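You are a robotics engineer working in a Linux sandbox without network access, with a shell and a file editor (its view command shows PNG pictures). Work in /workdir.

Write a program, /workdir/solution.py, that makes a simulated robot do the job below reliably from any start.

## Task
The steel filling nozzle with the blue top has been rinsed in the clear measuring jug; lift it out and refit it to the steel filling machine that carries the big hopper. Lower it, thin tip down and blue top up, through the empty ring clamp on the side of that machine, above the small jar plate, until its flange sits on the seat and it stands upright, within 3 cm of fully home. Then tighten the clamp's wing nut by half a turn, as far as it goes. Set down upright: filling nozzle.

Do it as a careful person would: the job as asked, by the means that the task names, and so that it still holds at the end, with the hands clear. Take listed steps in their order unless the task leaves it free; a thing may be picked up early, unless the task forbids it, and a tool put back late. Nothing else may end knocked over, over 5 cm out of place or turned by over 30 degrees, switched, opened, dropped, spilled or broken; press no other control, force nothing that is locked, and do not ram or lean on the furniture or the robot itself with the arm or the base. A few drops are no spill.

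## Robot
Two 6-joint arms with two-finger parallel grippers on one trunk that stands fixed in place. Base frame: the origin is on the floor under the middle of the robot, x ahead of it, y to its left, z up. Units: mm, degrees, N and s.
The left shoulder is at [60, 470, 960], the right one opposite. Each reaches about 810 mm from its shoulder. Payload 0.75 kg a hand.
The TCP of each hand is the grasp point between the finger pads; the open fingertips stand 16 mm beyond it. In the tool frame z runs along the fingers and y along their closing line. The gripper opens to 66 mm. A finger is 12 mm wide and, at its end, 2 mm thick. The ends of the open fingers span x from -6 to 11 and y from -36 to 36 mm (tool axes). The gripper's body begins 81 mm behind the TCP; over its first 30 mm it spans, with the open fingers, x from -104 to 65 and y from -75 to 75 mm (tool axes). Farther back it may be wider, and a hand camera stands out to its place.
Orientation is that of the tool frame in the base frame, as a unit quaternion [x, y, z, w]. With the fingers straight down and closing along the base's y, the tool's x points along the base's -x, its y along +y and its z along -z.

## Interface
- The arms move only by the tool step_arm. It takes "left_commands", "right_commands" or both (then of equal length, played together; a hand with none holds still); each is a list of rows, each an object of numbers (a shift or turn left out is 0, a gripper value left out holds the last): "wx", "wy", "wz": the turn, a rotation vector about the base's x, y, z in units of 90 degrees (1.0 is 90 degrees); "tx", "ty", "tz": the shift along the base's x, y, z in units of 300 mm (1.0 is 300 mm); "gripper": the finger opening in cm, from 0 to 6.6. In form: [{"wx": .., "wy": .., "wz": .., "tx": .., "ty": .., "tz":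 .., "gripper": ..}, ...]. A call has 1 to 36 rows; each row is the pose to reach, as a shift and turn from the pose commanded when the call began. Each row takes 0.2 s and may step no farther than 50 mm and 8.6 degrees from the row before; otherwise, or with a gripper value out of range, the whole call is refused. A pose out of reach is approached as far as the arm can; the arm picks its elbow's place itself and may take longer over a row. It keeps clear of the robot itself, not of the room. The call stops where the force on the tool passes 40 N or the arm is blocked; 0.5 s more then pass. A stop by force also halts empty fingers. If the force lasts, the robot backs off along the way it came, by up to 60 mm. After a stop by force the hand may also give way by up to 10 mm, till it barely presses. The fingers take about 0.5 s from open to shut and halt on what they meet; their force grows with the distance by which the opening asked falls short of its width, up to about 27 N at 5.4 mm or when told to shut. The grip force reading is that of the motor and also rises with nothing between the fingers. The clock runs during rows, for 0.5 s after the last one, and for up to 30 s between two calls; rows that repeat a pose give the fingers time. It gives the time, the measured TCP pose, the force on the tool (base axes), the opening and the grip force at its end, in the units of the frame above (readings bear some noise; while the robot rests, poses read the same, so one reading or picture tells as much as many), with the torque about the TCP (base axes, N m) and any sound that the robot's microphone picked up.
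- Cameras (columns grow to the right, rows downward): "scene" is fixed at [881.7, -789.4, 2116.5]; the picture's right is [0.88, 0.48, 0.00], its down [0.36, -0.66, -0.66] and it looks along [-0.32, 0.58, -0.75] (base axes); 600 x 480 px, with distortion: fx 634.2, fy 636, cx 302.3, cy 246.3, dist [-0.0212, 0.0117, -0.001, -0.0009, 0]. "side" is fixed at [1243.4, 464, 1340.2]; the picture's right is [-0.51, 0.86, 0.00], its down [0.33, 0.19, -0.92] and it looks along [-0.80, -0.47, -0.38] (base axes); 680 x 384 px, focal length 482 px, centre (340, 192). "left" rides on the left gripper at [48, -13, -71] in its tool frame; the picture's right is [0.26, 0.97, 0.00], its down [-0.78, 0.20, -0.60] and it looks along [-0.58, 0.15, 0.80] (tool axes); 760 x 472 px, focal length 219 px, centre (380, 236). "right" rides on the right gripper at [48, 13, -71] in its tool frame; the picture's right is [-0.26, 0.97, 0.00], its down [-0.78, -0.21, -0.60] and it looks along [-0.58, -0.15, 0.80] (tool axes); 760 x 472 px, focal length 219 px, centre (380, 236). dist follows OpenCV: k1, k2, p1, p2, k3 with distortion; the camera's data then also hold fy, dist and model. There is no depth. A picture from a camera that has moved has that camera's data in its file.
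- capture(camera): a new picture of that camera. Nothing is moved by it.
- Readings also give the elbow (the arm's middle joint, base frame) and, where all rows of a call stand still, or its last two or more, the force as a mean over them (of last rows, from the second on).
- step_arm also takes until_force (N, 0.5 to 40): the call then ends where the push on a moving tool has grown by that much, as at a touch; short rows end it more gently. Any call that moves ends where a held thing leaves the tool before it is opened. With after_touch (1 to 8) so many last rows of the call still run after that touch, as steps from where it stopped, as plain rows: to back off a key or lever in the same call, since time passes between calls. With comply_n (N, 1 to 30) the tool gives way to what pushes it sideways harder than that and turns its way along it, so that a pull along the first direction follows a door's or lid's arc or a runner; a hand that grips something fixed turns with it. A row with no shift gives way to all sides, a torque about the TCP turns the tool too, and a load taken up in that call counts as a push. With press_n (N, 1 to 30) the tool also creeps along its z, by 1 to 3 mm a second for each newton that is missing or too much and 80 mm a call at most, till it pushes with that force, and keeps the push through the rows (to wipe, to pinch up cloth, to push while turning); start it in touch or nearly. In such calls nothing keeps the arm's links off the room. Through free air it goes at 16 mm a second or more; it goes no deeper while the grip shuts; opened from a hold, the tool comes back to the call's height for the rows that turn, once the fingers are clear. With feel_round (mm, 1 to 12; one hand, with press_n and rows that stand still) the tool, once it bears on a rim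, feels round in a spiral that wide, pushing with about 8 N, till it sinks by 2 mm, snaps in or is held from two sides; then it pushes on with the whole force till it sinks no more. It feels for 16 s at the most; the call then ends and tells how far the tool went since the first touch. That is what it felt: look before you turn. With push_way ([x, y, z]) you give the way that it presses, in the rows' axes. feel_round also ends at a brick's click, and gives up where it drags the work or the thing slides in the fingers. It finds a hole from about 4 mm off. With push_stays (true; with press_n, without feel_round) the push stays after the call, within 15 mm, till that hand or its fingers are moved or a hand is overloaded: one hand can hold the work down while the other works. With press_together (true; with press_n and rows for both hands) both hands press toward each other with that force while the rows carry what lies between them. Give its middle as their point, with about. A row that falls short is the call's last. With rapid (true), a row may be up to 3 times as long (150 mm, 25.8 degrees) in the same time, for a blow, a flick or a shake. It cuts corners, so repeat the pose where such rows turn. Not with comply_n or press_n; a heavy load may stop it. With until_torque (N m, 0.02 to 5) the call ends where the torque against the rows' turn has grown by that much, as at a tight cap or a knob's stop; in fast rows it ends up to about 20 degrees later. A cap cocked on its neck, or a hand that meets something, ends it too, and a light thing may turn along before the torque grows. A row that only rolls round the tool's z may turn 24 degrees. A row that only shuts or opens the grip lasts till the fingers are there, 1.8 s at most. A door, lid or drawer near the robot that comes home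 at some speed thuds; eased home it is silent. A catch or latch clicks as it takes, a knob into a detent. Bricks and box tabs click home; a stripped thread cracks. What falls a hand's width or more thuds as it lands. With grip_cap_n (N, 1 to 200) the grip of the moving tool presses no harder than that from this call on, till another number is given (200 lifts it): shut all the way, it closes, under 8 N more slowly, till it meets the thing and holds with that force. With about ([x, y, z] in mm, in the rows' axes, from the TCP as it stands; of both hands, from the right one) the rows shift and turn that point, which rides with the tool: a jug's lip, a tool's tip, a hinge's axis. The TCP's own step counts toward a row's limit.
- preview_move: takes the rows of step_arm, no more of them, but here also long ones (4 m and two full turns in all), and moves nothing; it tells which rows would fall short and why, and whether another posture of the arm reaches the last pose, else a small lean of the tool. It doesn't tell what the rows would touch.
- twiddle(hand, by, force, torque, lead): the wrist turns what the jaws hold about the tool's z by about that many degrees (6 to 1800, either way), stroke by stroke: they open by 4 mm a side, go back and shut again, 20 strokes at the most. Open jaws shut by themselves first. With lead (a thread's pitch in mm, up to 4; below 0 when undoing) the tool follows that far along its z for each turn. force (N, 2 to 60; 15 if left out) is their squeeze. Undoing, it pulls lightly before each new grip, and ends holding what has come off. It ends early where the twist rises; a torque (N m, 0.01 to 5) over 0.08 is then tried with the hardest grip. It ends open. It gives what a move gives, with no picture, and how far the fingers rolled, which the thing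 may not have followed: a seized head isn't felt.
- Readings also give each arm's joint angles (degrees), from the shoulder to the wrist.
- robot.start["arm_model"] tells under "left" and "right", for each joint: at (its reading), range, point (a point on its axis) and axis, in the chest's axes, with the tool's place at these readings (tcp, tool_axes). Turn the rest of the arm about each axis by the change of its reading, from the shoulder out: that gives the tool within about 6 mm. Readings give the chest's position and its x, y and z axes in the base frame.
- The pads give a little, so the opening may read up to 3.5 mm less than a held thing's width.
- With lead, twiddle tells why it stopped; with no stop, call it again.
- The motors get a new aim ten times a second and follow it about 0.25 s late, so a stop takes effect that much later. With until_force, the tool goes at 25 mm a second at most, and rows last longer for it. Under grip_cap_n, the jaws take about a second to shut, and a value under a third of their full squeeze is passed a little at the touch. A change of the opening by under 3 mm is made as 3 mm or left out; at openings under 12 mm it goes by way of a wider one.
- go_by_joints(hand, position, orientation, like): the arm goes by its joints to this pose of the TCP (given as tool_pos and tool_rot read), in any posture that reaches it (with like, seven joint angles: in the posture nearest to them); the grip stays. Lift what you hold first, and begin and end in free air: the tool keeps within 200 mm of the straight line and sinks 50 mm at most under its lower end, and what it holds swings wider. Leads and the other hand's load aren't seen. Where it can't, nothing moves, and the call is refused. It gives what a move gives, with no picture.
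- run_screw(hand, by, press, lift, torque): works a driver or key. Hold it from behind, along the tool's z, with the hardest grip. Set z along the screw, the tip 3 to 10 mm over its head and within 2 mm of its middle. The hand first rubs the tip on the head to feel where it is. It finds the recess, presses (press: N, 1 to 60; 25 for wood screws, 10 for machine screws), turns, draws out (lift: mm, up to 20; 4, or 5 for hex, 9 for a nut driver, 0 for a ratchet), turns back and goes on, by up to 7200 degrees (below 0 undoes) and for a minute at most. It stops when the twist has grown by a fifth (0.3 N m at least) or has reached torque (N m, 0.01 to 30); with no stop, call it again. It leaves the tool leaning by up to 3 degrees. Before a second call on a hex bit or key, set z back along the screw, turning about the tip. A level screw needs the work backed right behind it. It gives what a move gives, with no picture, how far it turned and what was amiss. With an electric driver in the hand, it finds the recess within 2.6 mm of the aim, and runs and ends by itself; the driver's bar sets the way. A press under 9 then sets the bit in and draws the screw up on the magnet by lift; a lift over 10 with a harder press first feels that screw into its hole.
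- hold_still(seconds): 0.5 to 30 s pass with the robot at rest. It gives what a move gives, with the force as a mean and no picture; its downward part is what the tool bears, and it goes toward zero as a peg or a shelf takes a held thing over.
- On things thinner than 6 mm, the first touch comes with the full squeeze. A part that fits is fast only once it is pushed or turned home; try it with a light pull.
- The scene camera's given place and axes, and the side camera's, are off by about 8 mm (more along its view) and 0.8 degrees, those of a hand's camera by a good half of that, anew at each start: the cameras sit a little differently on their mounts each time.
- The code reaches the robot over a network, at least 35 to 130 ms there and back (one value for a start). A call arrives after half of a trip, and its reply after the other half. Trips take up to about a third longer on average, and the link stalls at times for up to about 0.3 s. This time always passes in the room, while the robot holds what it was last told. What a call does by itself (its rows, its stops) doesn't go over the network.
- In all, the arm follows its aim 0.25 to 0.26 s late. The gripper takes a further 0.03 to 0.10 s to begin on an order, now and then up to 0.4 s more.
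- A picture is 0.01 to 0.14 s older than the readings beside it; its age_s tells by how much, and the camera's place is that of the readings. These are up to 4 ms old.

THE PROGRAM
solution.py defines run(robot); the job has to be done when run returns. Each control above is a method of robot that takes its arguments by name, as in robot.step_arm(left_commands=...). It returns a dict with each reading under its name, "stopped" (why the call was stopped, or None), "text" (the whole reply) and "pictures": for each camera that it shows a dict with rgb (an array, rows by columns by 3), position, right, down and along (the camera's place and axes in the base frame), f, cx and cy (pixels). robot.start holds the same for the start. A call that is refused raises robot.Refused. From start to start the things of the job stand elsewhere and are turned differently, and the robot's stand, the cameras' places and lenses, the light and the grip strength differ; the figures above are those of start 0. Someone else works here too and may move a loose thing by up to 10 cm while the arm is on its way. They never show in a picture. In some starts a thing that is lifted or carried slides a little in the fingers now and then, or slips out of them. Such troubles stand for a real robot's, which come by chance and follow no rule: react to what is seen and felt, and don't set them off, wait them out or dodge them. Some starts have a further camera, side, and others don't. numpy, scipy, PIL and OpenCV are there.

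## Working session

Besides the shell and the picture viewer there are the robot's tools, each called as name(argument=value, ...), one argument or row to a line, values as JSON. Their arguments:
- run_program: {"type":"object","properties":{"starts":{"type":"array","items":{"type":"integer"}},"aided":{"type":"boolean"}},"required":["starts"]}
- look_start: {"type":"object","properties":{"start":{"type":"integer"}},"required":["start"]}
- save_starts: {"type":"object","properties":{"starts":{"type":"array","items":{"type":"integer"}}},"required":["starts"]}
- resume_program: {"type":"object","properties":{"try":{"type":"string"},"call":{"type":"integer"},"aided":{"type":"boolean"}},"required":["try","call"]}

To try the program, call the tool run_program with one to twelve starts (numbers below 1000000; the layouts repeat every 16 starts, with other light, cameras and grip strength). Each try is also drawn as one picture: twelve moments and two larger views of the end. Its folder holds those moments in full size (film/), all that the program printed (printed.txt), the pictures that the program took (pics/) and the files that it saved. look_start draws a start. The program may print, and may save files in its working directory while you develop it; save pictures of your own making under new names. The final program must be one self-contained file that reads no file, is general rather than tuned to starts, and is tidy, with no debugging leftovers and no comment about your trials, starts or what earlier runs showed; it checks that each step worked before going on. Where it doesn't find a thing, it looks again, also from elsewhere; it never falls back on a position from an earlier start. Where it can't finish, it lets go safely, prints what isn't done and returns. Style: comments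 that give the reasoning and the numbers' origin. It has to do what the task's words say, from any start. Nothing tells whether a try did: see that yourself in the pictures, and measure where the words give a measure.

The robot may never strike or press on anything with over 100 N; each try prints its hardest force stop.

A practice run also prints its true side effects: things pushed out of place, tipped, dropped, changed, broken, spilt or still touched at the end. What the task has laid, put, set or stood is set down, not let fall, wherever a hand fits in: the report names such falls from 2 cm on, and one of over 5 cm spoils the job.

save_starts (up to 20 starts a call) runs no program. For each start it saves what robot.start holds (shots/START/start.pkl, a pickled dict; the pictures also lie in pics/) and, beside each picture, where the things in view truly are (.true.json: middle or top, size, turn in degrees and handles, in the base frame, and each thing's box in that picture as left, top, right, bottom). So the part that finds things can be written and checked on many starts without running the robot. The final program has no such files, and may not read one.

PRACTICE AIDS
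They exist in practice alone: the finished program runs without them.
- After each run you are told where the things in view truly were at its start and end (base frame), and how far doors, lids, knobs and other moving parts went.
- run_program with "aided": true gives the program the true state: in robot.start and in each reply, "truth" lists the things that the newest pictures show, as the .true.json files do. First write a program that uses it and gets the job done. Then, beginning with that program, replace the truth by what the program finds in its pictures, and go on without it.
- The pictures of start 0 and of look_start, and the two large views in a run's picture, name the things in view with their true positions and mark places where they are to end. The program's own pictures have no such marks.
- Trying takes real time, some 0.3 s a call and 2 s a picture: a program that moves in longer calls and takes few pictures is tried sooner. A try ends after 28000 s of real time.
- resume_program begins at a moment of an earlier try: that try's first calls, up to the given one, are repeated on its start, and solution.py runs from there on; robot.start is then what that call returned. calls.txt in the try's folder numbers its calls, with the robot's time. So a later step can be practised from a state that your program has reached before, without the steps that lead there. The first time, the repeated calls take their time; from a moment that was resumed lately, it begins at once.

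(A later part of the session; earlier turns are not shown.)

run_program(
  starts=[1,2,3,4,11,14],
  aided=true,
)

```text
start 1: the program ran to its end; ended at 81 s after 55 calls; force stops 0; side effects: clamp nut is still touched; picture: runs/014_start1/film.png
truly, at the start (base frame, mm): wide filling nozzle middle [469.0, -30.0, 968.0], turned -90.0 degrees; nozzle holder top [700.0, 170.0, 918.0], turned -90.0 degrees; clamp wing nut middle [674.0, 122.0, 1023.0], turned to 180.0 degrees (shut 0.0, open 180.0); lotion jug middle [469.0, -45.0, 920.0], turned -90.0 degrees; jar cap middle [595.0, -425.0, 886.0], turned -50.0 degrees; nozzle clamp middle [683.0, 160.0, 1024.0], turned to 0.0 degrees (shut 0.0, open 40.0); fill button middle [625.0, 330.0, 951.0], slid to -0.0 (shut 0.0, open 3.0); filled cream jar middle [595.0, -425.0, 868.0], turned -50.0 degrees; jar cap middle [605.0, -340.0, 886.0], turned -90.0 degrees; rear clamp half middle [717.0, 160.0, 1024.0], turned to 0.0 degrees (shut 0.0, open 40.0); jar puck middle [630.0, -575.0, 892.0], turned -87.0 degrees; filled cream jar middle [605.0, -340.0, 868.0], turned -90.0 degrees
truly, at the end (base frame, mm): wide filling nozzle middle [699.0, 170.0, 1044.0], turned -96.0 degrees; nozzle holder top [700.0, 170.0, 918.0], turned -90.0 degrees; clamp wing nut middle [673.0, 122.0, 1023.0], turned to 11.5 degrees (shut 0.0, open 180.0); nozzle clamp middle [682.0, 160.0, 1024.0], turned to 0.4 degrees (shut 0.0, open 40.0); rear clamp half middle [718.0, 160.0, 1024.0], turned to 0.4 degrees (shut 0.0, open 40.0); purge cup middle [800.0, 60.0, 876.0], turned -90.0 degrees; fill button middle [625.0, 330.0, 951.0], slid to -0.0 (shut 0.0, open 3.0); lotion jug middle [469.0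, -45.0, 920.0], turned -90.0 degrees; open cream jar middle [595.0, -140.0, 868.0], turned -40.0 degrees; fine filling nozzle middle [955.0, 260.0, 974.0], turned -90.0 degrees; dose dial middle [625.0, 460.0, 955.0], turned to 120.0 degrees (shut 0.0, open 120.0); hopper lid middle [800.0, 325.0, 1282.0], turned -90.0 degrees; seals drawer middle [452.0, -20.0, 738.0], slid to 0.0 (shut 0.0, open 340.0); open cream jar middle [610.0, -225.0, 868.0], turned -15.0 degrees; jar cap middle [595.0, -425.0, 886.0], turned -50.0 degrees; packing tray middle [800.0, -215.0, 863.0], turned 0.0 degrees
truly, parts that move: clamp wing nut turns from 0 (shut) to 180 (open) degrees: 180 at the start, 11.5 to 180 on the way, 11.5 at the end; nozzle clamp turns from 0 (shut) to 40 (open) degrees: 0 at the start, 0 to 0.4 on the way, 0.4 at the end; fill button slides from 0 (shut) to 3 (open) mm: -0 at the start, -0 to -0 on the way, -0 at the end; rear clamp half turns from 0 (shut) to 40 (open) degrees: 0 at the start, 0 to 0.4 on the way, 0.4 at the end; dose dial turns from 0 (shut) to 120 (open) degrees: 120 at the start, 120 to 120 on the way, 120 at the end; filler piston slides from 0 (shut) to 40 (open) mm: -0 at the start, -0 to -0 on the way, -0 at the end; seals drawer slides from 0 (shut) to 340 (open) mm: 0 at the start, 0 to 0 on the way, 0 at the end; filler power switch turns from 0 (shut) to 90 (open) degrees: 90 at the start, 90 to 90 on the way, 90 at the end
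[ 0.1  0.4 -0.2] dq [ 0.   0.3 -0.1  0.3  0.2 -0.2] +++--+ F[3 1 0] w23.6/33
      truth [699.0, 171.0, 1050.0] tilt 0 [934.0, 1166.0] [('clamp ', 180.0), ('nozzle', 0.0), ('lotion', [469.0, -45.0, 920.0])]
  #39 look derr [ 0.1  0.   0.  -0.   0.   0.   0.  -0.  -0. ]
     nozzles [('[ 706.   178.5 1167.6]', '[-0.1 -0. ]', 0.72)]
  #40 t54 go [ 706.1  179.  1114.1] err [-1.2 -1.1  6.4] [-0.4 -0.7 -0.1] dq [ 0.1 -0.3 -0.2 -1.  -0.3  1. ] +++--+ F[ 8 -2  4] w23.6/33
      truth [698.0, 171.0, 1045.0] tilt 1 [928.0, 1161.0] [('clamp ', 180.0), ('nozzle', 0.2), ('lotion', [469.0, -45.0, 920.0])]
  #41 look derr [-0. -0. -0.  0. -0.  0. -0.  0.  0.]
     nozzles [('[ 704.2  179.6 1162.1]', '[-1.   0.5]', 0.73)]
  #42 fingers (40,) [ 704.9  177.7 1121.2] F[-2 -1 -1] w39.6/0
  #43 fingers (66,) [ 704.9  177.7 1120.8] F[-3  0 -1] w65.6/0
  #44 t59 go [ 618.4  202.5 1120.8] err [-0.4 -0.1 -0.1] [-0.   0.1 -0.1] dq [-0.  -0.1  0.1 -0.3  0.1  0.3] +-+--+ F[17 -9 -1] w65.6/0
      truth [699.0, 170.0, 1044.0] tilt 0 [928.0, 1160.0] [('clamp ', 180.0), ('nozzle', 0.4), ('lotion', [469.0, -45.0, 920.0])]
  #45 look derr [ 0.1  0.   0.  -0.1  0.   0.   0.  -0.  -0. ]
     nozzles [('[ 705.6  177.  1161.7]', '[-0.5 -0. ]', 0.82)]
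  #46 swing left [ 46.1  24.2  77.6  92.5 -45.2   6.6] [ 584.2  131.9 1105.3] F[-8 10  1] w65.6/0
  #47 fingers (36,) [ 583.9  131.3 1104.9] F[-12  13  -2] w35.6/0
  #48 t66 go [ 613.   130.8 1038.5] err [ 1.  -0.7 -4.6] [-0.   0.4  0.1] dq [-0.   0.5 -0.3  0.3  0.   0. ] -+--++ F[-13  11   1] w35.6/0
  #49 t67 go [ 640.6  130.8 1033.7] err [-0.1  0.2 -0.4] [-0.2  0.5  0.2] dq [ 0.  -0.  -0.2  1.   0.  -0.7] -+-++- F[-12   9   2] w35.6/0
  #50 t68 go [ 661.3  130.7 1030. ] err [-0.7 -0.2 -1.9] [-0.2  0.5 -0. ] dq [ 0.  -0.1  0.1  0.7  0.2 -0.3] -+-++- F[-17  13   1] w35.6/0
  #51 t70 go [ 661.3  130.7 1030. ] err [-0.1 -0.2 -0.8] [-0.2  0.1 -0. ] dq [-0.   0.   0.1 -0.   0.1  0.3] -+---+ F[-8  6  2] w35.6/0
  #52 fingers (0,) [ 661.3  130.3 1026.3] F[-10   6   2] w7.2/33
  #53 t75 go [ 663.3  130.7 1029.7] err [-1.2 -2.  -0.9] [-0.5 -0.2 -0.1] dq [ 0.2  0.1  0.1 -0.5 -0.1  1. ] -+-++- F[-12   8   2] w6.0/33
  #54 t78 go [ 663.3  130.7 1029.7] err [-1.9 -4.2 -0.5] [-1.1  0.2 -0.5] dq [ 0.3 -0.   0.1  0.1  0.4  0.9] ---++- F[  7  -7 -10] w6.2/33
  #55 t82 go [ 663.3  130.7 1029.7] err [-3.2 -5.8 -2.2] [-1.8  0.7 -0.5] dq [ 0.4 -0.   0.1  0.8  0.5  1.1] ------ F[ 15 -14  -9] w7.2/33
Not finished: a pose is out of the arm's reach
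calls 55 real 99 s

start 2: the program ran to its end; ended at 30 s after 19 calls; force stops 1, the hardest at 40 N; side effects: nozzle wide is still touched; picture: runs/014_start2/film.png
truly, at the start (base frame, mm): wide filling nozzle middle [382.0, 170.0, 968.0], turned -90.0 degrees; nozzle holder top [700.0, 370.0, 918.0], turned -90.0 degrees; clamp wing nut middle [674.0, 322.0, 1023.0], turned to 180.0 degrees (shut 0.0, open 180.0); lotion jug middle [382.0, 155.0, 920.0], turned -90.0 degrees; nozzle clamp middle [683.0, 360.0, 1024.0], turned to 0.0 degrees (shut 0.0, open 40.0); fill button middle [625.0, 530.0, 951.0], slid to -0.0 (shut 0.0, open 3.0); check scale tare button middle [579.0, -610.0, 867.0], slid to -0.0 (shut 0.0, open 2.0); rear clamp half middle [717.0, 360.0, 1024.0], turned to 0.0 degrees (shut 0.0, open 40.0); jar puck middle [630.0, -375.0, 892.0], turned -87.0 degrees
truly, at the end (base frame, mm): wide filling nozzle middle [350.0, 169.0, 965.0], turned -86.0 degrees; nozzle holder top [700.0, 370.0, 918.0], turned -90.0 degrees; clamp wing nut middle [674.0, 322.0, 1023.0], turned to 180.0 degrees (shut 0.0, open 180.0); lotion jug middle [382.0, 155.0, 920.0], turned -90.0 degrees; open cream jar middle [595.0, 60.0, 868.0], turned -40.0 degrees; nozzle clamp middle [683.0, 360.0, 1024.0], turned to 0.0 degrees (shut 0.0, open 40.0); open cream jar middle [610.0, -25.0, 868.0], turned -15.0 degrees; rear clamp half middle [717.0, 360.0, 1024.0], turned to 0.0 degrees (shut 0.0, open 40.0); check scale tare button middle [579.0, -610.0, 867.0], slid to -0.0 (shut 0.0, open 2.0); jar cap middle [605.0, -140.0, 886.0], turned -90.0 degrees; jar puck middle [630.0, -375.0, 892.0], turned -87.0 degrees; filled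 cream jar middle [605.0, -140.0, 868.0], turned -90.0 degrees
truly, parts that move: clamp wing nut turns from 0 (shut) to 180 (open) degrees: 180 at the start, 180 to 180 on the way, 180 at the end; nozzle clamp turns from 0 (shut) to 40 (open) degrees: 0 at the start, 0 to 0 on the way, 0 at the end; fill button slides from 0 (shut) to 3 (open) mm: -0 at the start, -0 to -0 on the way, -0 at the end; check scale tare button slides from 0 (shut) to 2 (open) mm: -0 at the start, -0 to -0 on the way, -0 at the end; rear clamp half turns from 0 (shut) to 40 (open) degrees: 0 at the start, 0 to 0 on the way, 0 at the end; dose dial turns from 0 (shut) to 120 (open) degrees: 120 at the start, 120 to 120 on the way, 120 at the end; seals drawer slides from 0 (shut) to 340 (open) mm: 0 at the start, 0 to 0 on the way, 0 at the end
amp ', 180.0), ('lotion', [382.0, 155.0, 920.0]), ('nozzle', 0.0)]
  #7 look derr [0. 0. 0. 0. 0. 0. 0. 0. 0.]
     nozzles [('[ 390.   170.7 1080.8]', '[ 0.  -0.2]', 0.84)]
  #8 t17 go [ 390.   170.9 1038.8] err [-0.   0.4 -0.9] [-0.5  0.2  0. ] dq [-0.  -0.   0.1  0.1  0.1  0.5] -+--+- F[-7 12  1] w66.0/0
      truth [382.0, 170.0, 968.0] tilt 0 [852.0, 1084.0] [('clamp ', 180.0), ('lotion', [382.0, 155.0, 920.0]), ('nozzle', 0.0)]
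  #9 look derr [0. 0. 0. 0. 0. 0. 0. 0. 0.]
     nozzles [('[ 388.7  171.4 1080.2]', '[-0.4 -0.2]', 0.84)]
  #10 fingers (0,) [ 390.8  170.2 1038.4] F[-6 10  1] w24.8/33
  #11 t20 go [ 390.8  170.2 1053.4] err [ 0.5 -0.1  0.3] [-0.8  0.5  0.2] dq [-0.  -0.1 -0.3  0.7  0.4  0.2] ---++- F[ -2   0 -14] w24.5/33
      truth [382.0, 168.0, 984.0] tilt 1 [867.0, 1100.0] [('clamp ', 180.0), ('lotion', [382.0, 155.0, 920.0]), ('nozzle', 0.0)]
  #12 look derr [0. 0. 0. 0. 0. 0. 0. 0. 0.]
     nozzles [('[ 389.8  170.4 1095.5]', '[0.1 0.5]', 0.77)]
  #13 t22 go [ 390.8  170.2 1068.4] err [-0.3  1.7 -0.7] [-0.3  0.5  0.1] dq [-0.  -0.3  0.2  0.6  0.3 -0. ] ---++- F[  0   0 -14] w24.5/32
      truth [381.0, 170.0, 998.0] tilt 0 [882.0, 1114.0] [('clamp ', 180.0), ('lotion', [382.0, 155.0, 920.0]), ('nozzle', 0.0)]
  #14 look derr [0. 0. 0. 0. 0. 0. 0. 0. 0.]
     nozzles [('[ 388.7  171.7 1109.5]', '[ 0. -0.]', 0.77)]
  #15 t25 go [ 390.8  170.2 1088.4] err [-0.4  2.3  2.6] [-0.8  0.3  0.3] dq [-0.  -0.6 -0.1  0.7  0.1 -0. ] ---++- F[ -3   4 -11] w21.7/33
      truth [375.0, 174.0, 969.0] tilt 4 [851.0, 1087.0] [('clamp ', 180.0), ('lotion', [382.0, 155.0, 920.0]), ('nozzle', 0.0)]
  #16 look derr [0. 0. 0. 0. 0. 0. 0. 0. 0.]
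     nozzles [('[ 375.5  172.  1079.4]', '[-3.2 -2.7]', 0.58)]
     nozzles [('[ 372.5  172.7 1082.8]', '[-21.7   4.3]', 0.39)]
  #17 t28 go [ 388.3  173.1 1034.6] err [-0.7 -1.9 56.6] [-4.2 -6.  -0.7] dq [-0.1 -4.7 -2.3 -2.9 -1.5 -1.4] -++--+ F[-2  0 -3] w22.0/33 STOP stopped in row 12 (left hand): the force on the tool passed its limit at 40 N (the readings are from after the stop); the commanded pose is now the measured one
  #18 fingers (34,) [ 387.6  171.  1090.9] F[-1  0 -3] w34.1/0
      truth [350.0, 169.0, 965.0] tilt 16 [846.0, 1084.0] [('clamp ', 180.0), ('lotion', [382.0, 155.0, 920.0]), ('nozzle', 0.0)]
  #19 look derr [-1.  -0.2 -0.2  0.6 -0.1 -0.4 -0.2  0.1  0. ]
     nozzles []
     nozzles [('[ 331.3  170.  1070.2]', '[-26.2  14.3]', 0.45)]
Not finished: the nozzle has fallen over
calls 19 real 44 s

start 3: the program ran to its end; ended at 71 s after 52 calls; force stops 0; side effects: nozzle wide is still touched; picture: runs/014_start3/film.png
truly, at the start (base frame, mm): wide filling nozzle middle [314.0, -80.0, 968.0], turned -90.0 degrees; nozzle holder top [650.0, 120.0, 918.0], turned -90.0 degrees; clamp wing nut middle [624.0, 72.0, 1023.0], turned to 180.0 degrees (shut 0.0, open 180.0); jar cap middle [545.0, -475.0, 886.0], turned -50.0 degrees; fill button middle [575.0, 280.0, 951.0], slid to -0.0 (shut 0.0, open 3.0); nozzle clamp middle [633.0, 110.0, 1024.0], turned to 0.0 degrees (shut 0.0, open 40.0); jar cap middle [555.0, -390.0, 886.0], turned -90.0 degrees; lotion jug middle [314.0, -95.0, 920.0], turned -90.0 degrees; filled cream jar middle [545.0, -475.0, 868.0], turned -50.0 degrees; filled cream jar middle [555.0, -390.0, 868.0], turned -90.0 degrees; rear clamp half middle [667.0, 110.0, 1024.0], turned to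 0.0 degrees (shut 0.0, open 40.0); dose dial middle [575.0, 410.0, 955.0], turned to 120.0 degrees (shut 0.0, open 120.0); jar puck middle [580.0, -625.0, 892.0], turned -87.0 degrees; open cream jar middle [560.0, -275.0, 868.0], turned -15.0 degrees
truly, at the end (base frame, mm): wide filling nozzle middle [644.0, 122.0, 1136.0], turned -94.0 degrees; nozzle holder top [650.0, 120.0, 918.0], turned -90.0 degrees; clamp wing nut middle [624.0, 72.0, 1023.0], turned to 180.0 degrees (shut 0.0, open 180.0); nozzle clamp middle [633.0, 110.0, 1024.0], turned to 0.0 degrees (shut 0.0, open 40.0); rear clamp half middle [667.0, 110.0, 1024.0], turned to 0.0 degrees (shut 0.0, open 40.0); hopper lid middle [750.0, 275.0, 1282.0], turned -90.0 degrees; fill button middle [575.0, 280.0, 951.0], slid to -0.0 (shut 0.0, open 3.0); fine filling nozzle middle [905.0, 210.0, 974.0], turned -90.0 degrees; jar cap middle [545.0, -475.0, 886.0], turned -50.0 degrees; purge cup middle [750.0, 10.0, 876.0], turned -90.0 degrees; jar cap middle [555.0, -390.0, 886.0], turned -90.0 degrees; filled cream jar middle [545.0, -475.0, 868.0], turned -50.0 degrees; dose dial middle [575.0, 410.0, 955.0], turned to 120.0 degrees (shut 0.0, open 120.0); filled cream jar middle [555.0, -390.0, 868.0], turned -90.0 degrees; jar puck middle [580.0, -625.0, 892.0], turned -87.0 degrees; open cream jar middle [560.0, -275.0, 868.0], turned -15.0 degrees
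truly, parts that move: clamp wing nut turns from 0 (shut) to 180 (open) degrees: 180 at the start, 180 to 180 on the way, 180 at the end; fill button slides from 0 (shut) to 3 (open) mm: -0 at the start, -0 to -0 on the way, -0 at the end; nozzle clamp turns from 0 (shut) to 40 (open) degrees: 0 at the start, 0 to 0 on the way, 0 at the end; rear clamp half turns from 0 (shut) to 40 (open) degrees: 0 at the start, 0 to 0 on the way, 0 at the end; dose dial turns from 0 (shut) to 120 (open) degrees: 120 at the start, 120 to 120 on the way, 120 at the end; seals drawer slides from 0 (shut) to 340 (open) mm: 0 at the start, 0 to 0 on the way, 0 at the end; filler piston slides from 0 (shut) to 40 (open) mm: -0 at the start, -0 to -0 on the way, -0 at the end
s [('[ 633.9  125.7 1249.6]', '[-1.1  0.8]', 0.74)]
  #41 t59 go [ 641.7  124.5 1252.8] err [ 0.6  0.1 -1.4] [ 0.   0.2 -0.1] dq [-0.1  0.   0.1  0.3  0.1 -0.2] -+-+-- F[-22  17 -11] w24.5/27
      truth [648.0, 122.0, 1176.0] tilt 0 [1060.0, 1292.0] [('clamp ', 180.0), ('nozzle', 0.0)]
  #42 look derr [-0.1 -0.  -0.  -0.  -0.   0.   0.  -0.  -0. ]
     nozzles [('[ 640.7  124.4 1290.8]', '[0. 0.]', 0.72)]
     ring [ 642.2  122.8 1025.8] vs guess [ 0.4 -0.8 -2.1] 0.70
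  #43 t61 go [ 642.1  123.7 1228.8] err [-0.1 -1.  -3.4] [-0.   0.2 -0.2] dq [ 0.   0.   0.5 -0.8  0.2  1. ] +-+-++ F[ 23 -19   0] w24.5/27
      truth [647.0, 119.0, 1150.0] tilt 0 [1034.0, 1266.0] [('clamp ', 180.0), ('nozzle', 0.0)]
  #44 look derr [-0. -0. -0.  0. -0.  0. -0.  0.  0.]
     nozzles [('[ 640.5  121.7 1265. ]', '[0.2 0.1]', 0.74)]
     ring [ 642.5  122.8 1026.7] vs guess [0.3 0.  0.9] 0.66
  #45 t63 go [ 642.4  123.7 1189.7] err [-3.1  0.8 20.5] [-1.1 -1.9 -0.2] dq [ 0.1 -0.8 -1.2 -0.7  0.1  0.5] -++--+ F[ 14 -10  13] w24.5/27
      truth [644.0, 120.0, 1136.0] tilt 1 [1019.0, 1252.0] [('clamp ', 180.0), ('nozzle', 0.0)]
  #46 look derr [-0. -0. -0.  0. -0. -0. -0.  0.  0.]
     nozzles [('[ 636.9  124.8 1249.9]', '[-0.5  1.2]', 0.74)]
  #47 t66 go [ 642.7  123.6 1251.5] err [ 0.4 -0.2  0.8] [ 0.1 -0.   0.2] dq [ 0.1  0.2 -0.5  0.4 -0.4 -0.6] -+-+-- F[-21  17 -11] w24.5/27
      truth [648.0, 120.0, 1177.0] tilt 0 [1061.0, 1293.0] [('clamp ', 180.0), ('nozzle', 0.0)]
  #48 look derr [-0. -0. -0.  0. -0.  0.  0. -0. -0.]
     nozzles [('[ 640.7  123.3 1291.5]', '[-0.2 -0.1]', 0.71)]
     ring [ 642.5  123.9 1026.5] vs guess [ 0.   1.1 -0.3] 0.65
  #49 t68 go [ 642.8  124.7 1229.2] err [-0.  -0.3  2.5] [-0.2 -0.2 -0.1] dq [-0.   0.1 -0.4  0.1  0.1 -0.1] --+-++ F[ 23 -19   0] w24.5/27
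      truth [647.0, 120.0, 1156.0] tilt 0 [1040.0, 1272.0] [('clamp ', 180.0), ('nozzle', 0.0)]
  #50 look derr [ 0. -0. -0.  0.  0.  0. -0.  0. -0.]
     nozzles [('[ 640.7  123.6 1271.1]', '[-0.1  0.2]', 0.73)]
     ring [ 642.7  123.3 1027.2] vs guess [ 0.2 -0.6  0.7] 0.72
  #51 t71 go [ 642.9  124.2 1190. ] err [-3.6  2.3 20.6] [-1.1 -1.9 -0.2] dq [-0.  -1.1 -0.8 -1.   0.2  0.8] -++--+ F[ 16 -10  13] w24.3/27
      truth [644.0, 122.0, 1136.0] tilt 1 [1019.0, 1252.0] [('clamp ', 180.0), ('nozzle', 0.0)]
  #52 look derr [-0.1  0.   0.  -0.   0.  -0.   0.  -0.   0. ]
     nozzles [('[ 636.9  126.7 1249.3]', '[-0.8  0.7]', 0.74)]
Not finished: the tip does not enter the seat
calls 52 real 92 s

start 4: the program ran to its end; ended at 89 s after 55 calls; force stops 0; side effects: clamp nut is still touched; picture: runs/014_start4/film.png
truly, at the start (base frame, mm): wide filling nozzle middle [375.0, -198.0, 968.0], turned -90.0 degrees; nozzle holder top [650.0, -80.0, 918.0], turned -90.0 degrees; clamp wing nut middle [624.0, -128.0, 1023.0], turned to 180.0 degrees (shut 0.0, open 180.0); lotion jug middle [375.0, -213.0, 920.0], turned -90.0 degrees; filler power switch middle [575.0, 340.0, 955.0], turned to 90.0 degrees (shut 0.0, open 90.0); nozzle clamp middle [633.0, -90.0, 1024.0], turned to 0.0 degrees (shut 0.0, open 40.0); rear clamp half middle [667.0, -90.0, 1024.0], turned to 0.0 degrees (shut 0.0, open 40.0); dose dial middle [575.0, 210.0, 955.0], turned to 120.0 degrees (shut 0.0, open 120.0); fill button middle [575.0, 80.0, 951.0], slid to -0.0 (shut 0.0, open 3.0); open cream jar middle [545.0, -390.0, 868.0], turned -40.0 degrees; seals drawer middle [402.0, -270.0, 738.0], slid to 0.0 (shut 0.0, open 340.0)
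truly, at the end (base frame, mm): wide filling nozzle middle [650.0, -82.0, 1044.0], turned -66.0 degrees; nozzle holder top [650.0, -80.0, 918.0], turned -90.0 degrees; clamp wing nut middle [624.0, -128.0, 1023.0], turned to 60.5 degrees (shut 0.0, open 180.0); nozzle clamp middle [633.0, -90.0, 1024.0], turned to -0.0 degrees (shut 0.0, open 40.0); rear clamp half middle [667.0, -90.0, 1024.0], turned to -0.0 degrees (shut 0.0, open 40.0); purge cup middle [750.0, -190.0, 876.0], turned -90.0 degrees; fill button middle [575.0, 80.0, 951.0], slid to -0.0 (shut 0.0, open 3.0); lotion jug middle [375.0, -213.0, 920.0], turned -90.0 degrees; open cream jar middle [545.0, -390.0, 868.0], turned -40.0 degrees; fine filling nozzle middle [905.0, 10.0, 974.0], turned -90.0 degrees; dose dial middle [575.0, 210.0, 955.0], turned to 120.0 degrees (shut 0.0, open 120.0); hopper lid middle [750.0, 75.0, 1282.0], turned -90.0 degrees; torn gasket middle [910.0, -160.0, 850.0], turned -90.0 degrees; filler power switch middle [575.0, 340.0, 955.0], turned to 90.0 degrees (shut 0.0, open 90.0); packing tray middle [750.0, -465.0, 863.0], turned 0.0 degrees; filler piston middle [750.0, 268.0, 988.0], slid to -0.0 (shut 0.0, open 40.0)
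truly, parts that move: clamp wing nut turns from 0 (shut) to 180 (open) degrees: 180 at the start, 60.5 to 180 on the way, 60.5 at the end; filler power switch turns from 0 (shut) to 90 (open) degrees: 90 at the start, 90 to 90 on the way, 90 at the end; nozzle clamp turns from 0 (shut) to 40 (open) degrees: 0 at the start, 0 to 0.3 on the way, -0 at the end; rear clamp half turns from 0 (shut) to 40 (open) degrees: 0 at the start, 0 to 0.3 on the way, -0 at the end; dose dial turns from 0 (shut) to 120 (open) degrees: 120 at the start, 120 to 120 on the way, 120 at the end; fill button slides from 0 (shut) to 3 (open) mm: -0 at the start, -0 to -0 on the way, -0 at the end; seals drawer slides from 0 (shut) to 340 (open) mm: 0 at the start, 0 to 0 on the way, 0 at the end; filler piston slides from 0 (shut) to 40 (open) mm: -0 at the start, -0 to -0 on the way, -0 at the end
lt 1 [943.0, 1176.0] [('clamp ', 180.0), ('nozzle', 0.0), ('lotion', [375.0, -213.0, 920.0])]
  #38 look derr [ 0.   0.   0.  -0.   0.1  0.  -0.  -0.   0. ]
     nozzles [('[ 657.2  -85.5 1175.9]', '[ 0.1 -0.3]', 0.62)]
  #39 t56 go [ 659.7  -85.1 1125.2] err [-0.3  0.1  4.1] [ 0.1 -0.2  0.4] dq [-0.1 -0.2 -0.2 -0.1  0.5  0. ] -++--+ F[2 1 2] w23.3/25
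      truth [650.0, -82.0, 1044.0] tilt 0 [928.0, 1161.0] [('clamp ', 180.0), ('nozzle', 0.0), ('lotion', [375.0, -213.0, 920.0])]
  #40 look derr [ 0.  -0.  -0.   0.   0.   0.1 -0.   0.   0. ]
     nozzles [('[ 657.6  -84.9 1161.1]', '[-0.1 -0.2]', 0.62)]
  #41 fingers (40,) [ 659.   -84.9 1128.6] F[ 1  1 -2] w40.3/0
  #42 fingers (66,) [ 658.9  -84.3 1129.9] F[ 4  1 -1] w65.9/0
  #43 t62 go [ 576.7 -120.9 1129.9] err [-1.1  0.2  1.4] [0.1 0.  0.2] dq [ 0.  -0.3  0.1 -0.2  0.3  0.2] +-+--+ F[16 11  0] w65.9/0
      truth [650.0, -82.0, 1044.0] tilt 0 [928.0, 1160.0] [('clamp ', 180.0), ('nozzle', 0.3), ('lotion', [375.0, -213.0, 920.0])]
  #44 look derr [ 0.  0.  0.  0.  0.  0. -0. -0.  0.]
     nozzles [('[ 657.7  -82.8 1161.2]', '[-0.  0.]', 0.8)]
  #45 swing right [ 50.4  17.5  87.9  90.  -49.4  11.8] [ 535.  -134.7 1104.3] F[ -8 -13  -4] w65.9/0
  #46 fingers (36,) [ 535.  -134.4 1104.8] F[ -9 -12  -2] w35.9/0
  #47 t69 go [ 564.1 -133.7 1038.3] err [-0.5 -0.2 -2.3] [-0.   0.4  0.1] dq [-0.  -0.   0.2  0.3  0.3 -0.1] -++-++ F[1 3 5] w35.9/0
  #48 t70 go [ 591.7 -133.7 1033.5] err [-0.5  0.6 -3.3] [-0.1  0.3 -0.2] dq [ 0.1  0.3 -0.1  0.3 -0.2 -0.1] -+--+- F[-14 -11   2] w35.9/0
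  #49 t72 go [ 591.7 -133.7 1033.5] err [0.4 0.5 2. ] [ 0.1 -0.2  0.2] dq [-0.  -0.1 -0.1 -0.2  0.2  0.1] --+-++ F[ 9 10 -5] w35.9/0
  #50 t73 go [ 612.4 -133.8 1029.8] err [ 0.5 -0.2 -2. ] [ 0.1  0.4 -0.1] dq [-0.1  0.2 -0.1  0.5  0.2 -0.2] -+-++- F[-14 -12   0] w35.9/0
  #51 t74 go [ 612.4 -133.7 1029.8] err [-0.6 -0.   2. ] [ 0.2 -0.  -0.1] dq [ 0.1 -0.2 -0.1  0.3 -0.1 -0.2] +-+--+ F[15 11 -3] w35.9/0
  #52 t76 go [ 612.4 -133.7 1029.8] err [-0.4  0.2  1. ] [ 0.3  0.  -0.2] dq [ 0.1 -0.1 -0.1  0.4 -0.2  0. ] -++-++ F[1 2 5] w35.9/0
  #53 fingers (0,) [ 611.6 -133.8 1025.9] F[-4 -2  2] w9.9/25
  #54 t85 go [ 614.4 -133.7 1029.5] err [-3.   1.1 -6. ] [-0.1  0.7 -0.2] dq [ 0.3  0.1  0.4  0.7 -0.3 -0.1] -+--++ F[-25 -16   1] w8.6/25
  #55 t89 go [ 614.4 -133.7 1029.5] err [-3.8  3.8 -6.1] [-0.3  0.9  0.5] dq [ 0.5  0.1  0.4  0.7  0.2 -0.4] ----++ F[-7  2 -3] w6.3/25
Not finished: a pose is out of the arm's reach
calls 55 real 104 s

start 11: the program ran to its end; ended at 85 s after 57 calls; force stops 0; side effects: none; picture: runs/014_start11/film.png
truly, at the start (base frame, mm): wide filling nozzle middle [375.0, 118.0, 968.0], turned -90.0 degrees; nozzle holder top [650.0, 220.0, 918.0], turned -90.0 degrees; clamp wing nut middle [624.0, 172.0, 1023.0], turned to 180.0 degrees (shut 0.0, open 180.0); lotion jug middle [375.0, 103.0, 920.0], turned -90.0 degrees; jar cap middle [545.0, -375.0, 886.0], turned -50.0 degrees; nozzle clamp middle [633.0, 210.0, 1024.0], turned to 0.0 degrees (shut 0.0, open 40.0); fill button middle [575.0, 380.0, 951.0], slid to -0.0 (shut 0.0, open 3.0); filled cream jar middle [545.0, -375.0, 868.0], turned -50.0 degrees; jar puck middle [580.0, -525.0, 892.0], turned -87.0 degrees; jar cap middle [555.0, -290.0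, 886.0], turned -90.0 degrees; rear clamp half middle [667.0, 210.0, 1024.0], turned to 0.0 degrees (shut 0.0, open 40.0); filled cream jar middle [555.0, -290.0, 868.0], turned -90.0 degrees; packing drawer middle [402.0, -530.0, 738.0], slid to 0.0 (shut 0.0, open 340.0)
truly, at the end (base frame, mm): wide filling nozzle middle [649.0, 221.0, 1044.0], turned -86.0 degrees; nozzle holder top [650.0, 220.0, 918.0], turned -90.0 degrees; clamp wing nut middle [624.0, 172.0, 1023.0], turned to -0.0 degrees (shut 0.0, open 180.0); nozzle clamp middle [633.0, 210.0, 1024.0], turned to -0.0 degrees (shut 0.0, open 40.0); rear clamp half middle [667.0, 210.0, 1024.0], turned to -0.0 degrees (shut 0.0, open 40.0); lotion jug middle [375.0, 103.0, 920.0], turned -90.0 degrees; fill button middle [575.0, 380.0, 951.0], slid to -0.0 (shut 0.0, open 3.0); purge cup middle [750.0, 110.0, 876.0], turned -90.0 degrees; hopper lid middle [750.0, 375.0, 1282.0], turned -90.0 degrees; open cream jar middle [545.0, -90.0, 868.0], turned -40.0 degrees; dose dial middle [575.0, 510.0, 955.0], turned to 120.0 degrees (shut 0.0, open 120.0); jar cap middle [545.0, -375.0, 886.0], turned -50.0 degrees; filled cream jar middle [545.0, -375.0, 868.0], turned -50.0 degrees; jar puck middle [580.0, -525.0, 892.0], turned -87.0 degrees; jar cap middle [555.0, -290.0, 886.0], turned -90.0 degrees; fine filling nozzle middle [905.0, 310.0, 974.0], turned -90.0 degrees
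truly, parts that move: clamp wing nut turns from 0 (shut) to 180 (open) degrees: 180 at the start, -0 to 180 on the way, -0 at the end; nozzle clamp turns from 0 (shut) to 40 (open) degrees: 0 at the start, 0 to 0.1 on the way, -0 at the end; fill button slides from 0 (shut) to 3 (open) mm: -0 at the start, -0 to -0 on the way, -0 at the end; rear clamp half turns from 0 (shut) to 40 (open) degrees: 0 at the start, 0 to 0.1 on the way, -0 at the end; packing drawer slides from 0 (shut) to 340 (open) mm: 0 at the start, 0 to 0 on the way, 0 at the end; dose dial turns from 0 (shut) to 120 (open) degrees: 120 at the start, 120 to 120 on the way, 120 at the end; filler piston slides from 0 (shut) to 40 (open) mm: -0 at the start, -0 to -0 on the way, -0 at the end
  223.1 1159.4]', '[-0.3  0.4]', 0.72)]
  #39 fingers (40,) [ 646.8  224.2 1114.2] F[ 2 -2  6] w40.0/0
  #40 fingers (66,) [ 646.6  225.  1112.9] F[-1  1  4] w66.0/0
  #41 t56 go [ 556.6  225.  1112.9] err [0.7 1.1 0.8] [-0.4  0.   0.3] dq [-0.1  0.  -0.2  0.3 -0.   0.1] +-++-+ F[ 15 -11  -2] w66.0/0
      truth [649.0, 221.0, 1044.0] tilt 0 [928.0, 1160.0] [('clamp ', 180.0), ('nozzle', 0.1), ('lotion', [375.0, 103.0, 920.0])]
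  #42 look derr [ 0.   0.   0.  -0.   0.1  0.   0.  -0.  -0. ]
     nozzles [('[ 647.8  221.9 1159.4]', '[0.2 0.1]', 0.79)]
  #43 swing left [ 47.5  10.9  98.3  85.6 -46.7  17.1] [ 526.   177.5 1100.9] F[-10  12  -2] w66.0/0
  #44 fingers (36,) [ 526.2  177.3 1101.2] F[-6 10 -1] w36.0/0
  #45 t62 go [ 555.6  176.1 1034.2] err [-1.4 -0.2 -2.9] [0.1 0.4 0. ] dq [ 0.1  0.   0.3  0.3  0.  -0. ] -++--+ F[-2  0  5] w36.0/0
  #46 t64 go [ 583.2  176.2 1029.3] err [-0.4 -0.1 -2. ] [ 0.3 -0.  -0.3] dq [-0.   0.1  0.3 -0.6  0.   0.4] -+--+- F[-14   9   1] w36.0/0
  #47 t65 go [ 603.9  176.2 1025.7] err [ 0.1 -0.5 -0.9] [-0.1  0.1 -0. ] dq [ 0.   0.1 -0.   0.   0.1  0.1] -+-++- F[-13  10   0] w36.0/0
  #48 fingers (0,) [ 604.6  175.5 1026. ] F[-14  10   2] w9.9/33
  #49 t70 go [ 605.9  176.1 1025.4] err [-1.4 -2.1  0.9] [-0.2  0.2  0.1] dq [ 0.3 -0.1 -0.2  0.8 -0.1 -0.4] -+-++- F[-25  14   2] w8.7/33
  #50 t73 go [ 605.9  176.1 1025.4] err [-2.2 -2.4  0.1] [-0.8  0.   0. ] dq [ 0.4 -0.1  0.1  0.2 -0.2  0.7] -++-+- F[-7 -3  7] w6.2/33
  #51 t77 go [ 605.9  176.1 1025.4] err [-2.5 -2.8 -0.7] [-0.8  0.5  0.1] dq [ 0.4 -0.1 -0.   1.  -0.   0.1] -+--+- F[-27  13   0] w7.1/33
  #52 t78 go [ 605.9  176.1 1025.4] err [-2.6 -2.9 -1.3] [-3.9  0.4  0.8] dq [ 0.5  0.  -0.1  1.1 -0.3  3.3] -+--+- F[-26  12   0] w8.1/33
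  #53 t80 go [ 605.9  176.1 1025.4] err [-3.  -1.6 -1.3] [-3.4  0.7  0.7] dq [ 0.4 -0.2  0.2  1.3 -0.1  2.5] --+-+- F[ 4 -9 -8] w10.2/33
  #54 fingers (40,) [ 602.3  174.4 1023.3] F[-4  4 -2] w40.3/0
  #55 t83 go [ 555.7  176.1 1034.2] err [1.5 0.2 0.9] [-2.9  1.3  0.2] dq [-0.3 -0.4 -0.6  2.   1.5  0.8] +-+--+ F[ 15 -12  -3] w40.3/0
  #56 t85 go [ 526.1  176.1 1109.4] err [-0.9 -0.8 -0.2] [-2.6  1.6  0.7] dq [ 0.1 -0.1 -0.9  3.2  0.2 -0.2] +--+-- F[ 1  1 -9] w40.3/0
      truth [649.0, 221.0, 1044.0] tilt 0 [928.0, 1160.0] [('clamp ', -0.0), ('nozzle', -0.0), ('lotion', [375.0, 103.0, 920.0])]
  #57 look derr [ 0.3  0.   0.  -0.1  0.1  0.   0.3 -0.  -0. ]
     nozzles [('[ 648.8  219.5 1159.8]', '[1.5 0.1]', 0.72)]
Done.
calls 57 real 95 s

start 14: the program ran to its end; ended at 73 s after 49 calls; force stops 0; side effects: clamp nut is still touched; picture: runs/014_start14/film.png
truly, at the start (base frame, mm): wide filling nozzle middle [375.0, -622.0, 968.0], turned -90.0 degrees; nozzle holder top [650.0, -480.0, 918.0], turned -90.0 degrees; clamp wing nut middle [624.0, -528.0, 1023.0], turned to 180.0 degrees (shut 0.0, open 180.0); lotion jug middle [375.0, -637.0, 920.0], turned -90.0 degrees; nozzle clamp middle [633.0, -490.0, 1024.0], turned to 0.0 degrees (shut 0.0, open 40.0); fill button middle [575.0, -320.0, 951.0], slid to -0.0 (shut 0.0, open 3.0); rear clamp half middle [667.0, -490.0, 1024.0], turned to 0.0 degrees (shut 0.0, open 40.0); dose dial middle [575.0, -190.0, 955.0], turned to 120.0 degrees (shut 0.0, open 120.0)
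truly, at the end (base frame, mm): wide filling nozzle middle [649.0, -481.0, 1044.0], turned -81.0 degrees; nozzle holder top [650.0, -480.0, 918.0], turned -90.0 degrees; clamp wing nut middle [624.0, -528.0, 1023.0], turned to 120.6 degrees (shut 0.0, open 180.0); nozzle clamp middle [633.0, -490.0, 1024.0], turned to -0.0 degrees (shut 0.0, open 40.0); rear clamp half middle [667.0, -490.0, 1024.0], turned to -0.0 degrees (shut 0.0, open 40.0); purge cup middle [750.0, -590.0, 876.0], turned -90.0 degrees; fill button middle [575.0, -320.0, 951.0], slid to -0.0 (shut 0.0, open 3.0); lotion jug middle [375.0, -637.0, 920.0], turned -90.0 degrees; open cream jar middle [545.0, -790.0, 868.0], turned -40.0 degrees; fine filling nozzle middle [905.0, -390.0, 974.0], turned -90.0 degrees; dose dial middle [575.0, -190.0, 955.0], turned to 120.0 degrees (shut 0.0, open 120.0); hopper lid middle [750.0, -325.0, 1282.0], turned -90.0 degrees; open cream jar middle [560.0, -875.0, 868.0], turned -15.0 degrees; packing tray middle [750.0, -865.0, 863.0], turned 0.0 degrees; piston filler cord middle [916.0, -286.0, 874.0]; filler piston middle [750.0, -132.0, 988.0], slid to -0.0 (shut 0.0, open 40.0)
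truly, parts that move: clamp wing nut turns from 0 (shut) to 180 (open) degrees: 180 at the start, 120.6 to 180 on the way, 120.6 at the end; nozzle clamp turns from 0 (shut) to 40 (open) degrees: 0 at the start, 0 to 0 on the way, -0 at the end; fill button slides from 0 (shut) to 3 (open) mm: -0 at the start, -0 to -0 on the way, -0 at the end; rear clamp half turns from 0 (shut) to 40 (open) degrees: 0 at the start, 0 to 0 on the way, -0 at the end; dose dial turns from 0 (shut) to 120 (open) degrees: 120 at the start, 120 to 120 on the way, 120 at the end; filler piston slides from 0 (shut) to 40 (open) mm: -0 at the start, -0 to -0 on the way, -0 at the end
476.3 1155.5] err [ 0.5 -0.8 -0.2] [-0.2  0.  -0.2] dq [-0.   0.1 -0.1 -0.   0.2 -0.1] -+++-- F[3 0 4] w22.6/30
      truth [648.0, -482.0, 1080.0] tilt 1 [964.0, 1197.0] [('clamp ', 180.0), ('nozzle', 0.0), ('lotion', [375.0, -637.0, 920.0])]
  #34 look derr [ 0.1  0.   0.  -0.   0.1  0.   0.   0.   0. ]
     nozzles [('[ 643.3 -478.8 1196.7]', '[-0.9 -0.2]', 0.67)]
  #35 t50 go [ 651.7 -475.7 1128.7] err [-0.6 -0.3  1. ] [ 0.2 -0.  -0.1] dq [-0.  -0.2  0.1  0.2  0.1  0.1] -+++-- F[ 4 -1  3] w22.6/30
      truth [649.0, -481.0, 1055.0] tilt 0 [939.0, 1172.0] [('clamp ', 180.0), ('nozzle', 0.0), ('lotion', [375.0, -637.0, 920.0])]
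  #36 look derr [ 0.  0.  0. -0.  0. -0.  0.  0.  0.]
     nozzles [('[ 645.1 -478.2 1171.6]', '[-0.1 -0.2]', 0.68)]
  #37 t52 go [ 651.7 -475.7 1112.6] err [-0.1  0.5  5.7] [ 0.1 -0.5 -0.1] dq [ 0.1 -0.3 -0.3  0.   0.2  0.2] -+++-- F[4 1 6] w22.6/30
      truth [649.0, -481.0, 1045.0] tilt 1 [928.0, 1161.0] [('clamp ', 180.0), ('nozzle', -0.0), ('lotion', [375.0, -637.0, 920.0])]
  #38 look derr [ 0.  0.  0. -0.  0.  0.  0.  0.  0.]
     nozzles [('[ 645.4 -478.  1160.3]', '[-0.4 -0. ]', 0.71)]
  #39 fingers (40,) [ 651.3 -475.6 1116.9] F[0 0 5] w39.6/0
  #40 fingers (66,) [ 651.  -474.4 1115.7] F[-2  1  2] w65.7/0
  #41 t57 go [ 563.7 -496.2 1115.7] err [ 0.   0.5 -0.6] [-0.5  0.4  0.2] dq [-0.  -0.1 -0.2 -1.   0.4  0.5] --+--- F[17 -2  0] w65.7/0
      truth [649.0, -481.0, 1044.0] tilt 0 [928.0, 1160.0] [('clamp ', 180.0), ('nozzle', 0.0), ('lotion', [375.0, -637.0, 920.0])]
  #42 look derr [ 0.1 -0.  -0.  -0.  -0.1  0.  -0.   0.   0. ]
     nozzles [('[ 647.  -477.6 1160.6]', '[0.2 0. ]', 0.8)]
  #43 swing right [-12.1 -12.  125.4 -42.8 -17.7 129.2] [ 526.4 -528.3 1098.8] F[16 -6  0] w65.7/0
  #44 fingers (36,) [ 526.1 -528.4 1098. ] F[11 -3 -3] w35.6/0
  #45 t65 go [ 551.9 -526.7 1036.6] err [-0.8 -1.3 -0.4] [-0.1  0.1 -0. ] dq [-0.2 -0.1  0.1 -0.4  0.1  0.2] ++++-- F[ 2 -1  8] w35.6/0
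  #46 t67 go [ 579.5 -526.7 1031.7] err [-0.2  0.6 -1.5] [-0.1  0.3 -0. ] dq [ 0.1  0.   0.1  0.2  0.3 -0.3] ++-++- F[-14   0  -1] w35.6/0
  #47 t68 go [ 600.1 -526.7 1028. ] err [-0.3 -0.3 -1.2] [-0.1  0.3 -0. ] dq [-0.   0.   0.  -0.1  0.3 -0.1] ++-++- F[-16   1   0] w35.6/0
  #48 fingers (0,) [ 600.6 -527.2 1025.1] F[-15   1   3] w7.2/30
  #49 t73 go [ 602.1 -526.7 1027.7] err [-0.9  1.3 -6.5] [-0.1  0.9  0.2] dq [ 0.1  0.3  0.3 -0.1  0.2 -0.1] ++---+ F[-24   2   1] w6.1/30
Not finished: a pose is out of the arm's reach
calls 49 real 85 s
```

```bash
cd /workdir
sed -n '1,20p' runs/014_start2/printed.txt | cut -c1-200; echo; sed -n '/#2[4-9]/,/#40/p' runs/014_start3/printed.txt | cut -c1-170 | head -60; head -8 runs/014_start3/printed.txt | cut -c1-200
```

```text
  arm left cam [ 2.  -3.5 -8.8] 0.79 err [ 1.1 -0.4 -0.4  0.7 -0.4 -1.1  0.  -0.   0.1]
  arm right cam [-0.9  0.7 -1.6] 0.82 err [-1.8 -0.8 -0.8 -0.9 -0.8  1.8  0.  -0.   0.1]
      truth [382.0, 170.0, 968.0] tilt 0 [852.0, 1084.0] [('clamp ', 180.0), ('lotion', [382.0, 155.0, 920.0]), ('nozzle', 0.0)]
     nozzles [('[ 353.7  177.7 1048.8]', '[-5.7  0.7]', 0.77)]
  #2 swing left [ 19.9   3.3  96.9  69.8 -27.7 112.5] [ 609.4  362.1 1201.5] F[3 1 5] w66.0/0
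      truth [382.0, 170.0, 968.0] tilt 0 [852.0, 1084.0] [('clamp ', 180.0), ('nozzle', 0.0), ('lotion', [382.0, 155.0, 920.0])]
  #3 look derr [ 0.1  1.8  1.8  0.5 -4.9  0.3 -0.7  0.9 -0. ]
     ring [ 703.8  359.2 1003.7] vs guess [  5.5 -14.8  -9.2] 0.82
  #4 t10 go [ 302.7  175.4 1204. ] err [ 0.3  0.3 -0.5] [-0.1  0.3  0.1] dq [-0.1  0.  -0.1  0.3 -0.  -0.1] ++-+-- F[ 1 12 -6] w66.0/0
      truth [382.0, 170.0, 968.0] tilt 0 [852.0, 1084.0] [('clamp ', 180.0), ('lotion', [382.0, 155.0, 920.0])]
  #5 look derr [-2.2 -1.2 -1.2  0.9  2.3 -1.4 -0.3 -0.7  0.1]
     nozzles [('[ 390.7  170.  1077.9]', '[ 0.1 -0.4]', 0.86)]
  #6 t14 go [ 330.7  172.4 1036. ] err [-0.7 -0.7 -1.5] [-0.3  0.1 -0.2] dq [ 0.1  0.2  0.1 -0.1  0.1  0.6] -++--+ F[ 0 -3  6] w66.0/0
      truth [382.0, 170.0, 968.0] tilt 0 [852.0, 1084.0] [('clamp ', 180.0), ('lotion', [382.0, 155.0, 920.0]), ('nozzle', 0.0)]
  #7 look derr [0. 0. 0. 0. 0. 0. 0. 0. 0.]
     nozzles [('[ 390.   170.7 1080.8]', '[ 0.  -0.2]', 0.84)]
  #8 t17 go [ 390.   170.9 1038.8] err [-0.   0.4 -0.9] [-0.5  0.2  0. ] dq [-0.  -0.   0.1  0.1  0.1  0.5] -+--+- F[-7 12  1] w66.0/0
      truth [382.0, 170.0, 968.0] tilt 0 [852.0, 1084.0] [('clamp ', 180.0), ('lotion', [382.0, 155.0, 920.0]), ('nozzle', 0.0)]
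  #9 look derr [0. 0. 0. 0. 0. 0. 0. 0. 0.]
     nozzles [('[ 388.7  171.4 1080.2]', '[-0.4 -0.2]', 0.84)]

  #24 t35 go [ 251.9  -67.5 1249.3] err [-0.   1.1  1. ] [-0.2  0.2 -0. ] dq [-0.  -0.3  0.2  0.2  0.   0.1] ++-+-- F[  2  28 -16] w24.8/27
      truth [260.0, -68.0, 1175.0] tilt 1 [1058.0, 1291.0] [('clamp ', 180.0), ('lotion', [314.0, -95.0, 920.0])]
  #25 look derr [-0.1  0.   0.  -0.1  0.1 -0.   0.1 -0.  -0. ]
     nozzles [('[ 250.5  -67.6 1290.1]', '[-0.6 -0.5]', 0.72)]
  #26 t41 go [ 581.1  139.9 1249.7] err [-0.4 -0.8  0.5] [ 0.4 -0.4  0.3] dq [ 0.2  0.1 -0.1 -1.  -0.4  0.4] -+-++- F[-16  12 -10] w24.8/27
      truth [588.0, 138.0, 1178.0] tilt 1 [1061.0, 1294.0] [('clamp ', 180.0), ('nozzle', 0.0)]
  #27 look derr [-0.1 -0.1 -0.1  0.2 -0.  -0.1 -0.1  0.1  0. ]
     nozzles [('[ 579.3  139.2 1290.7]', '[-0.5 -0.2]', 0.7)]
  #28 t44 go [ 638.7  123.5 1247.7] err [ 1.1  0.7 -0.5] [ 0.4 -0.   0.3] dq [-0.   0.2 -0.3  0.  -0.3 -0.4] -+-+-- F[-21  17 -11] w24.7/27
      truth [646.0, 122.0, 1174.0] tilt 0 [1057.0, 1290.0] [('clamp ', 180.0), ('nozzle', 0.0)]
  #29 look derr [-0.1 -0.1 -0.1  0.1  0.1  0.   0.   0.   0. ]
     nozzles [('[ 638.1  124.  1287.6]', '[-0.2 -0.3]', 0.72)]
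     ring [ 641.6  122.7 1022.9] vs guess [2.4 0.4 0.2] 0.70
  #30 t45 go [ 641.2  123.8 1225.9] err [ 2.3 -0.3 -4.8] [-0.1  0.7  0.2] dq [-0.1  0.5 -0.3  1.1 -0.2 -0.7] -++-++ F[ 5 -6  3] w24.7/27
      truth [648.0, 120.0, 1146.0] tilt 1 [1029.0, 1262.0] [('clamp ', 180.0), ('nozzle', 0.0)]
  #31 look derr [-0.1 -0.1 -0.1  0.  -0.  -0.  -0.   0.   0. ]
     nozzles [('[ 642.8  123.9 1261.4]', '[0.5 0.1]', 0.74)]
     ring [ 642.4  123.7 1027.1] vs guess [0.8 1.  4.2] 0.68
  #32 t48 go [ 642.   124.9 1190. ] err [-5.3  4.1 22.2] [-1.2 -1.7 -0.2] dq [-0.1 -1.6 -0.3 -0.3  0.3  0.3] --+-++ F[ 16 -15   5] w24.7/27
      truth [643.0, 123.0, 1136.0] tilt 2 [1019.0, 1253.0] [('clamp ', 180.0), ('nozzle', 0.0)]
  #33 look derr [-0.   0.1  0.1  0.   0.1  0.1  0.1 -0.  -0. ]
     nozzles [('[ 634.5  128.6 1250.4]', '[-1.3  1.3]', 0.74)]
  #34 t50 go [ 642.1  124.7 1251.9] err [-0.7  3.5  2.8] [ 0.2 -0.2  0.4] dq [-0.1 -0.5  0.4 -0.5 -0.2  0.2] -+-+-- F[-20  18 -12] w24.7/26
  #35 t52 go [ 642.2  124.7 1252. ] err [0.1 0.9 1.7] [-0.1 -0.1  0.3] dq [ 0.   0.  -0.3 -0.2 -0.3  0.2] ++-++- F[-20  18 -11] w24.7/27
      truth [647.0, 121.0, 1178.0] tilt 0 [1062.0, 1294.0] [('clamp ', 180.0), ('nozzle', 0.0)]
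  #36 look derr [ 0. -0. -0.  0.  0. -0.  0.  0.  0.]
     nozzles [('[ 640.1  124.5 1293.1]', '[-0.2  0.2]', 0.71)]
     ring [ 642.   123.5 1027.5] vs guess [-0.4 -0.2  0.4] 0.71
  #37 t54 go [ 641.7  124.4 1230.5] err [ 1.9 -0.3 -5.3] [0.2 0.4 0.3] dq [-0.   0.4 -0.  -0.1 -0.3  0.1] --+-++ F[ 24 -20   0] w24.7/27
      truth [648.0, 121.0, 1149.0] tilt 0 [1033.0, 1265.0] [('clamp ', 180.0), ('nozzle', 0.0)]
  #38 look derr [ 0. -0. -0. -0.  0.  0. -0.  0.  0.]
     nozzles [('[ 641.7  123.3 1264.7]', '[ 0.4 -0.2]', 0.74)]
     ring [ 641.8  123.6 1027.9] vs guess [-0.2  0.2  0.5] 0.69
  #39 t56 go [ 641.7  124.6 1190.9] err [-4.7  3.  21.1] [-0.9 -1.6 -0.3] dq [-0.1 -1.4 -0.5  0.1  0.4 -0.3] --+-++ F[ 16 -11   3] w24.5/27
      truth [643.0, 123.0, 1136.0] tilt 1 [1019.0, 1252.0] [('clamp ', 180.0), ('nozzle', 0.0)]
  #40 look derr [ 0.1  0.1  0.1 -0.   0.2  0.   0.1 -0.  -0. ]
  arm left cam [ 2.6 -0.   6.6] 0.84 err [-0.   0.6  0.6 -1.6  0.6  0.1 -0.1 -0.1 -0. ]
  arm right cam [1.9 4.7 3.7] 0.86 err [ 0.2  0.2  0.2 -2.2  0.2 -0.2  0.1  0.  -0. ]
      truth [314.0, -80.0, 968.0] tilt 0 [852.0, 1084.0] [('clamp ', 180.0), ('nozzle', 0.0), ('lotion', [314.0, -95.0, 920.0])]
     nozzles [('[ 329.8  -78.5 1097.2]', '[ 0.1 -1.3]', 0.72)]
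  #2 swing left [ 37.9  11.1  82.3  80.5 -20.2 100.1] [ 577.4  150.7 1223.7] F[ 2 -1  5] w66.1/0
      truth [314.0, -80.0, 968.0] tilt 0 [852.0, 1084.0] [('clamp ', 180.0), ('nozzle', 0.0)]
  #3 look derr [ 0.8 -0.4 -0.4  0.2  0.3  0.8 -0.4  0.3 -0. ]
     ring [ 638.7  120.7 1025.3] vs guess [-24.8  -4.7  -9.9] 0.81
```

```bash
cd /workdir; python3 - <<'E'
import cv2, numpy as np
a=cv2.imread('runs/014_start3/fit_044.jpg'); b=cv2.imread('runs/014_start3/fit_046.jpg')
c=[cv2.resize(im[600:944,460:900],None,fx=1.7,fy=1.7,interpolation=cv2.INTER_CUBIC) for im in (a,b)]
d=[cv2.resize(cv2.imread('runs/014_start2/fit_%03d.jpg'%i),(748,465),interpolation=cv2.INTER_AREA) for i in (16,19)]
cv2.imwrite('v/a.png', np.vstack([np.hstack(c),np.hstack(d)]))
E
```

```text
(no output)
```

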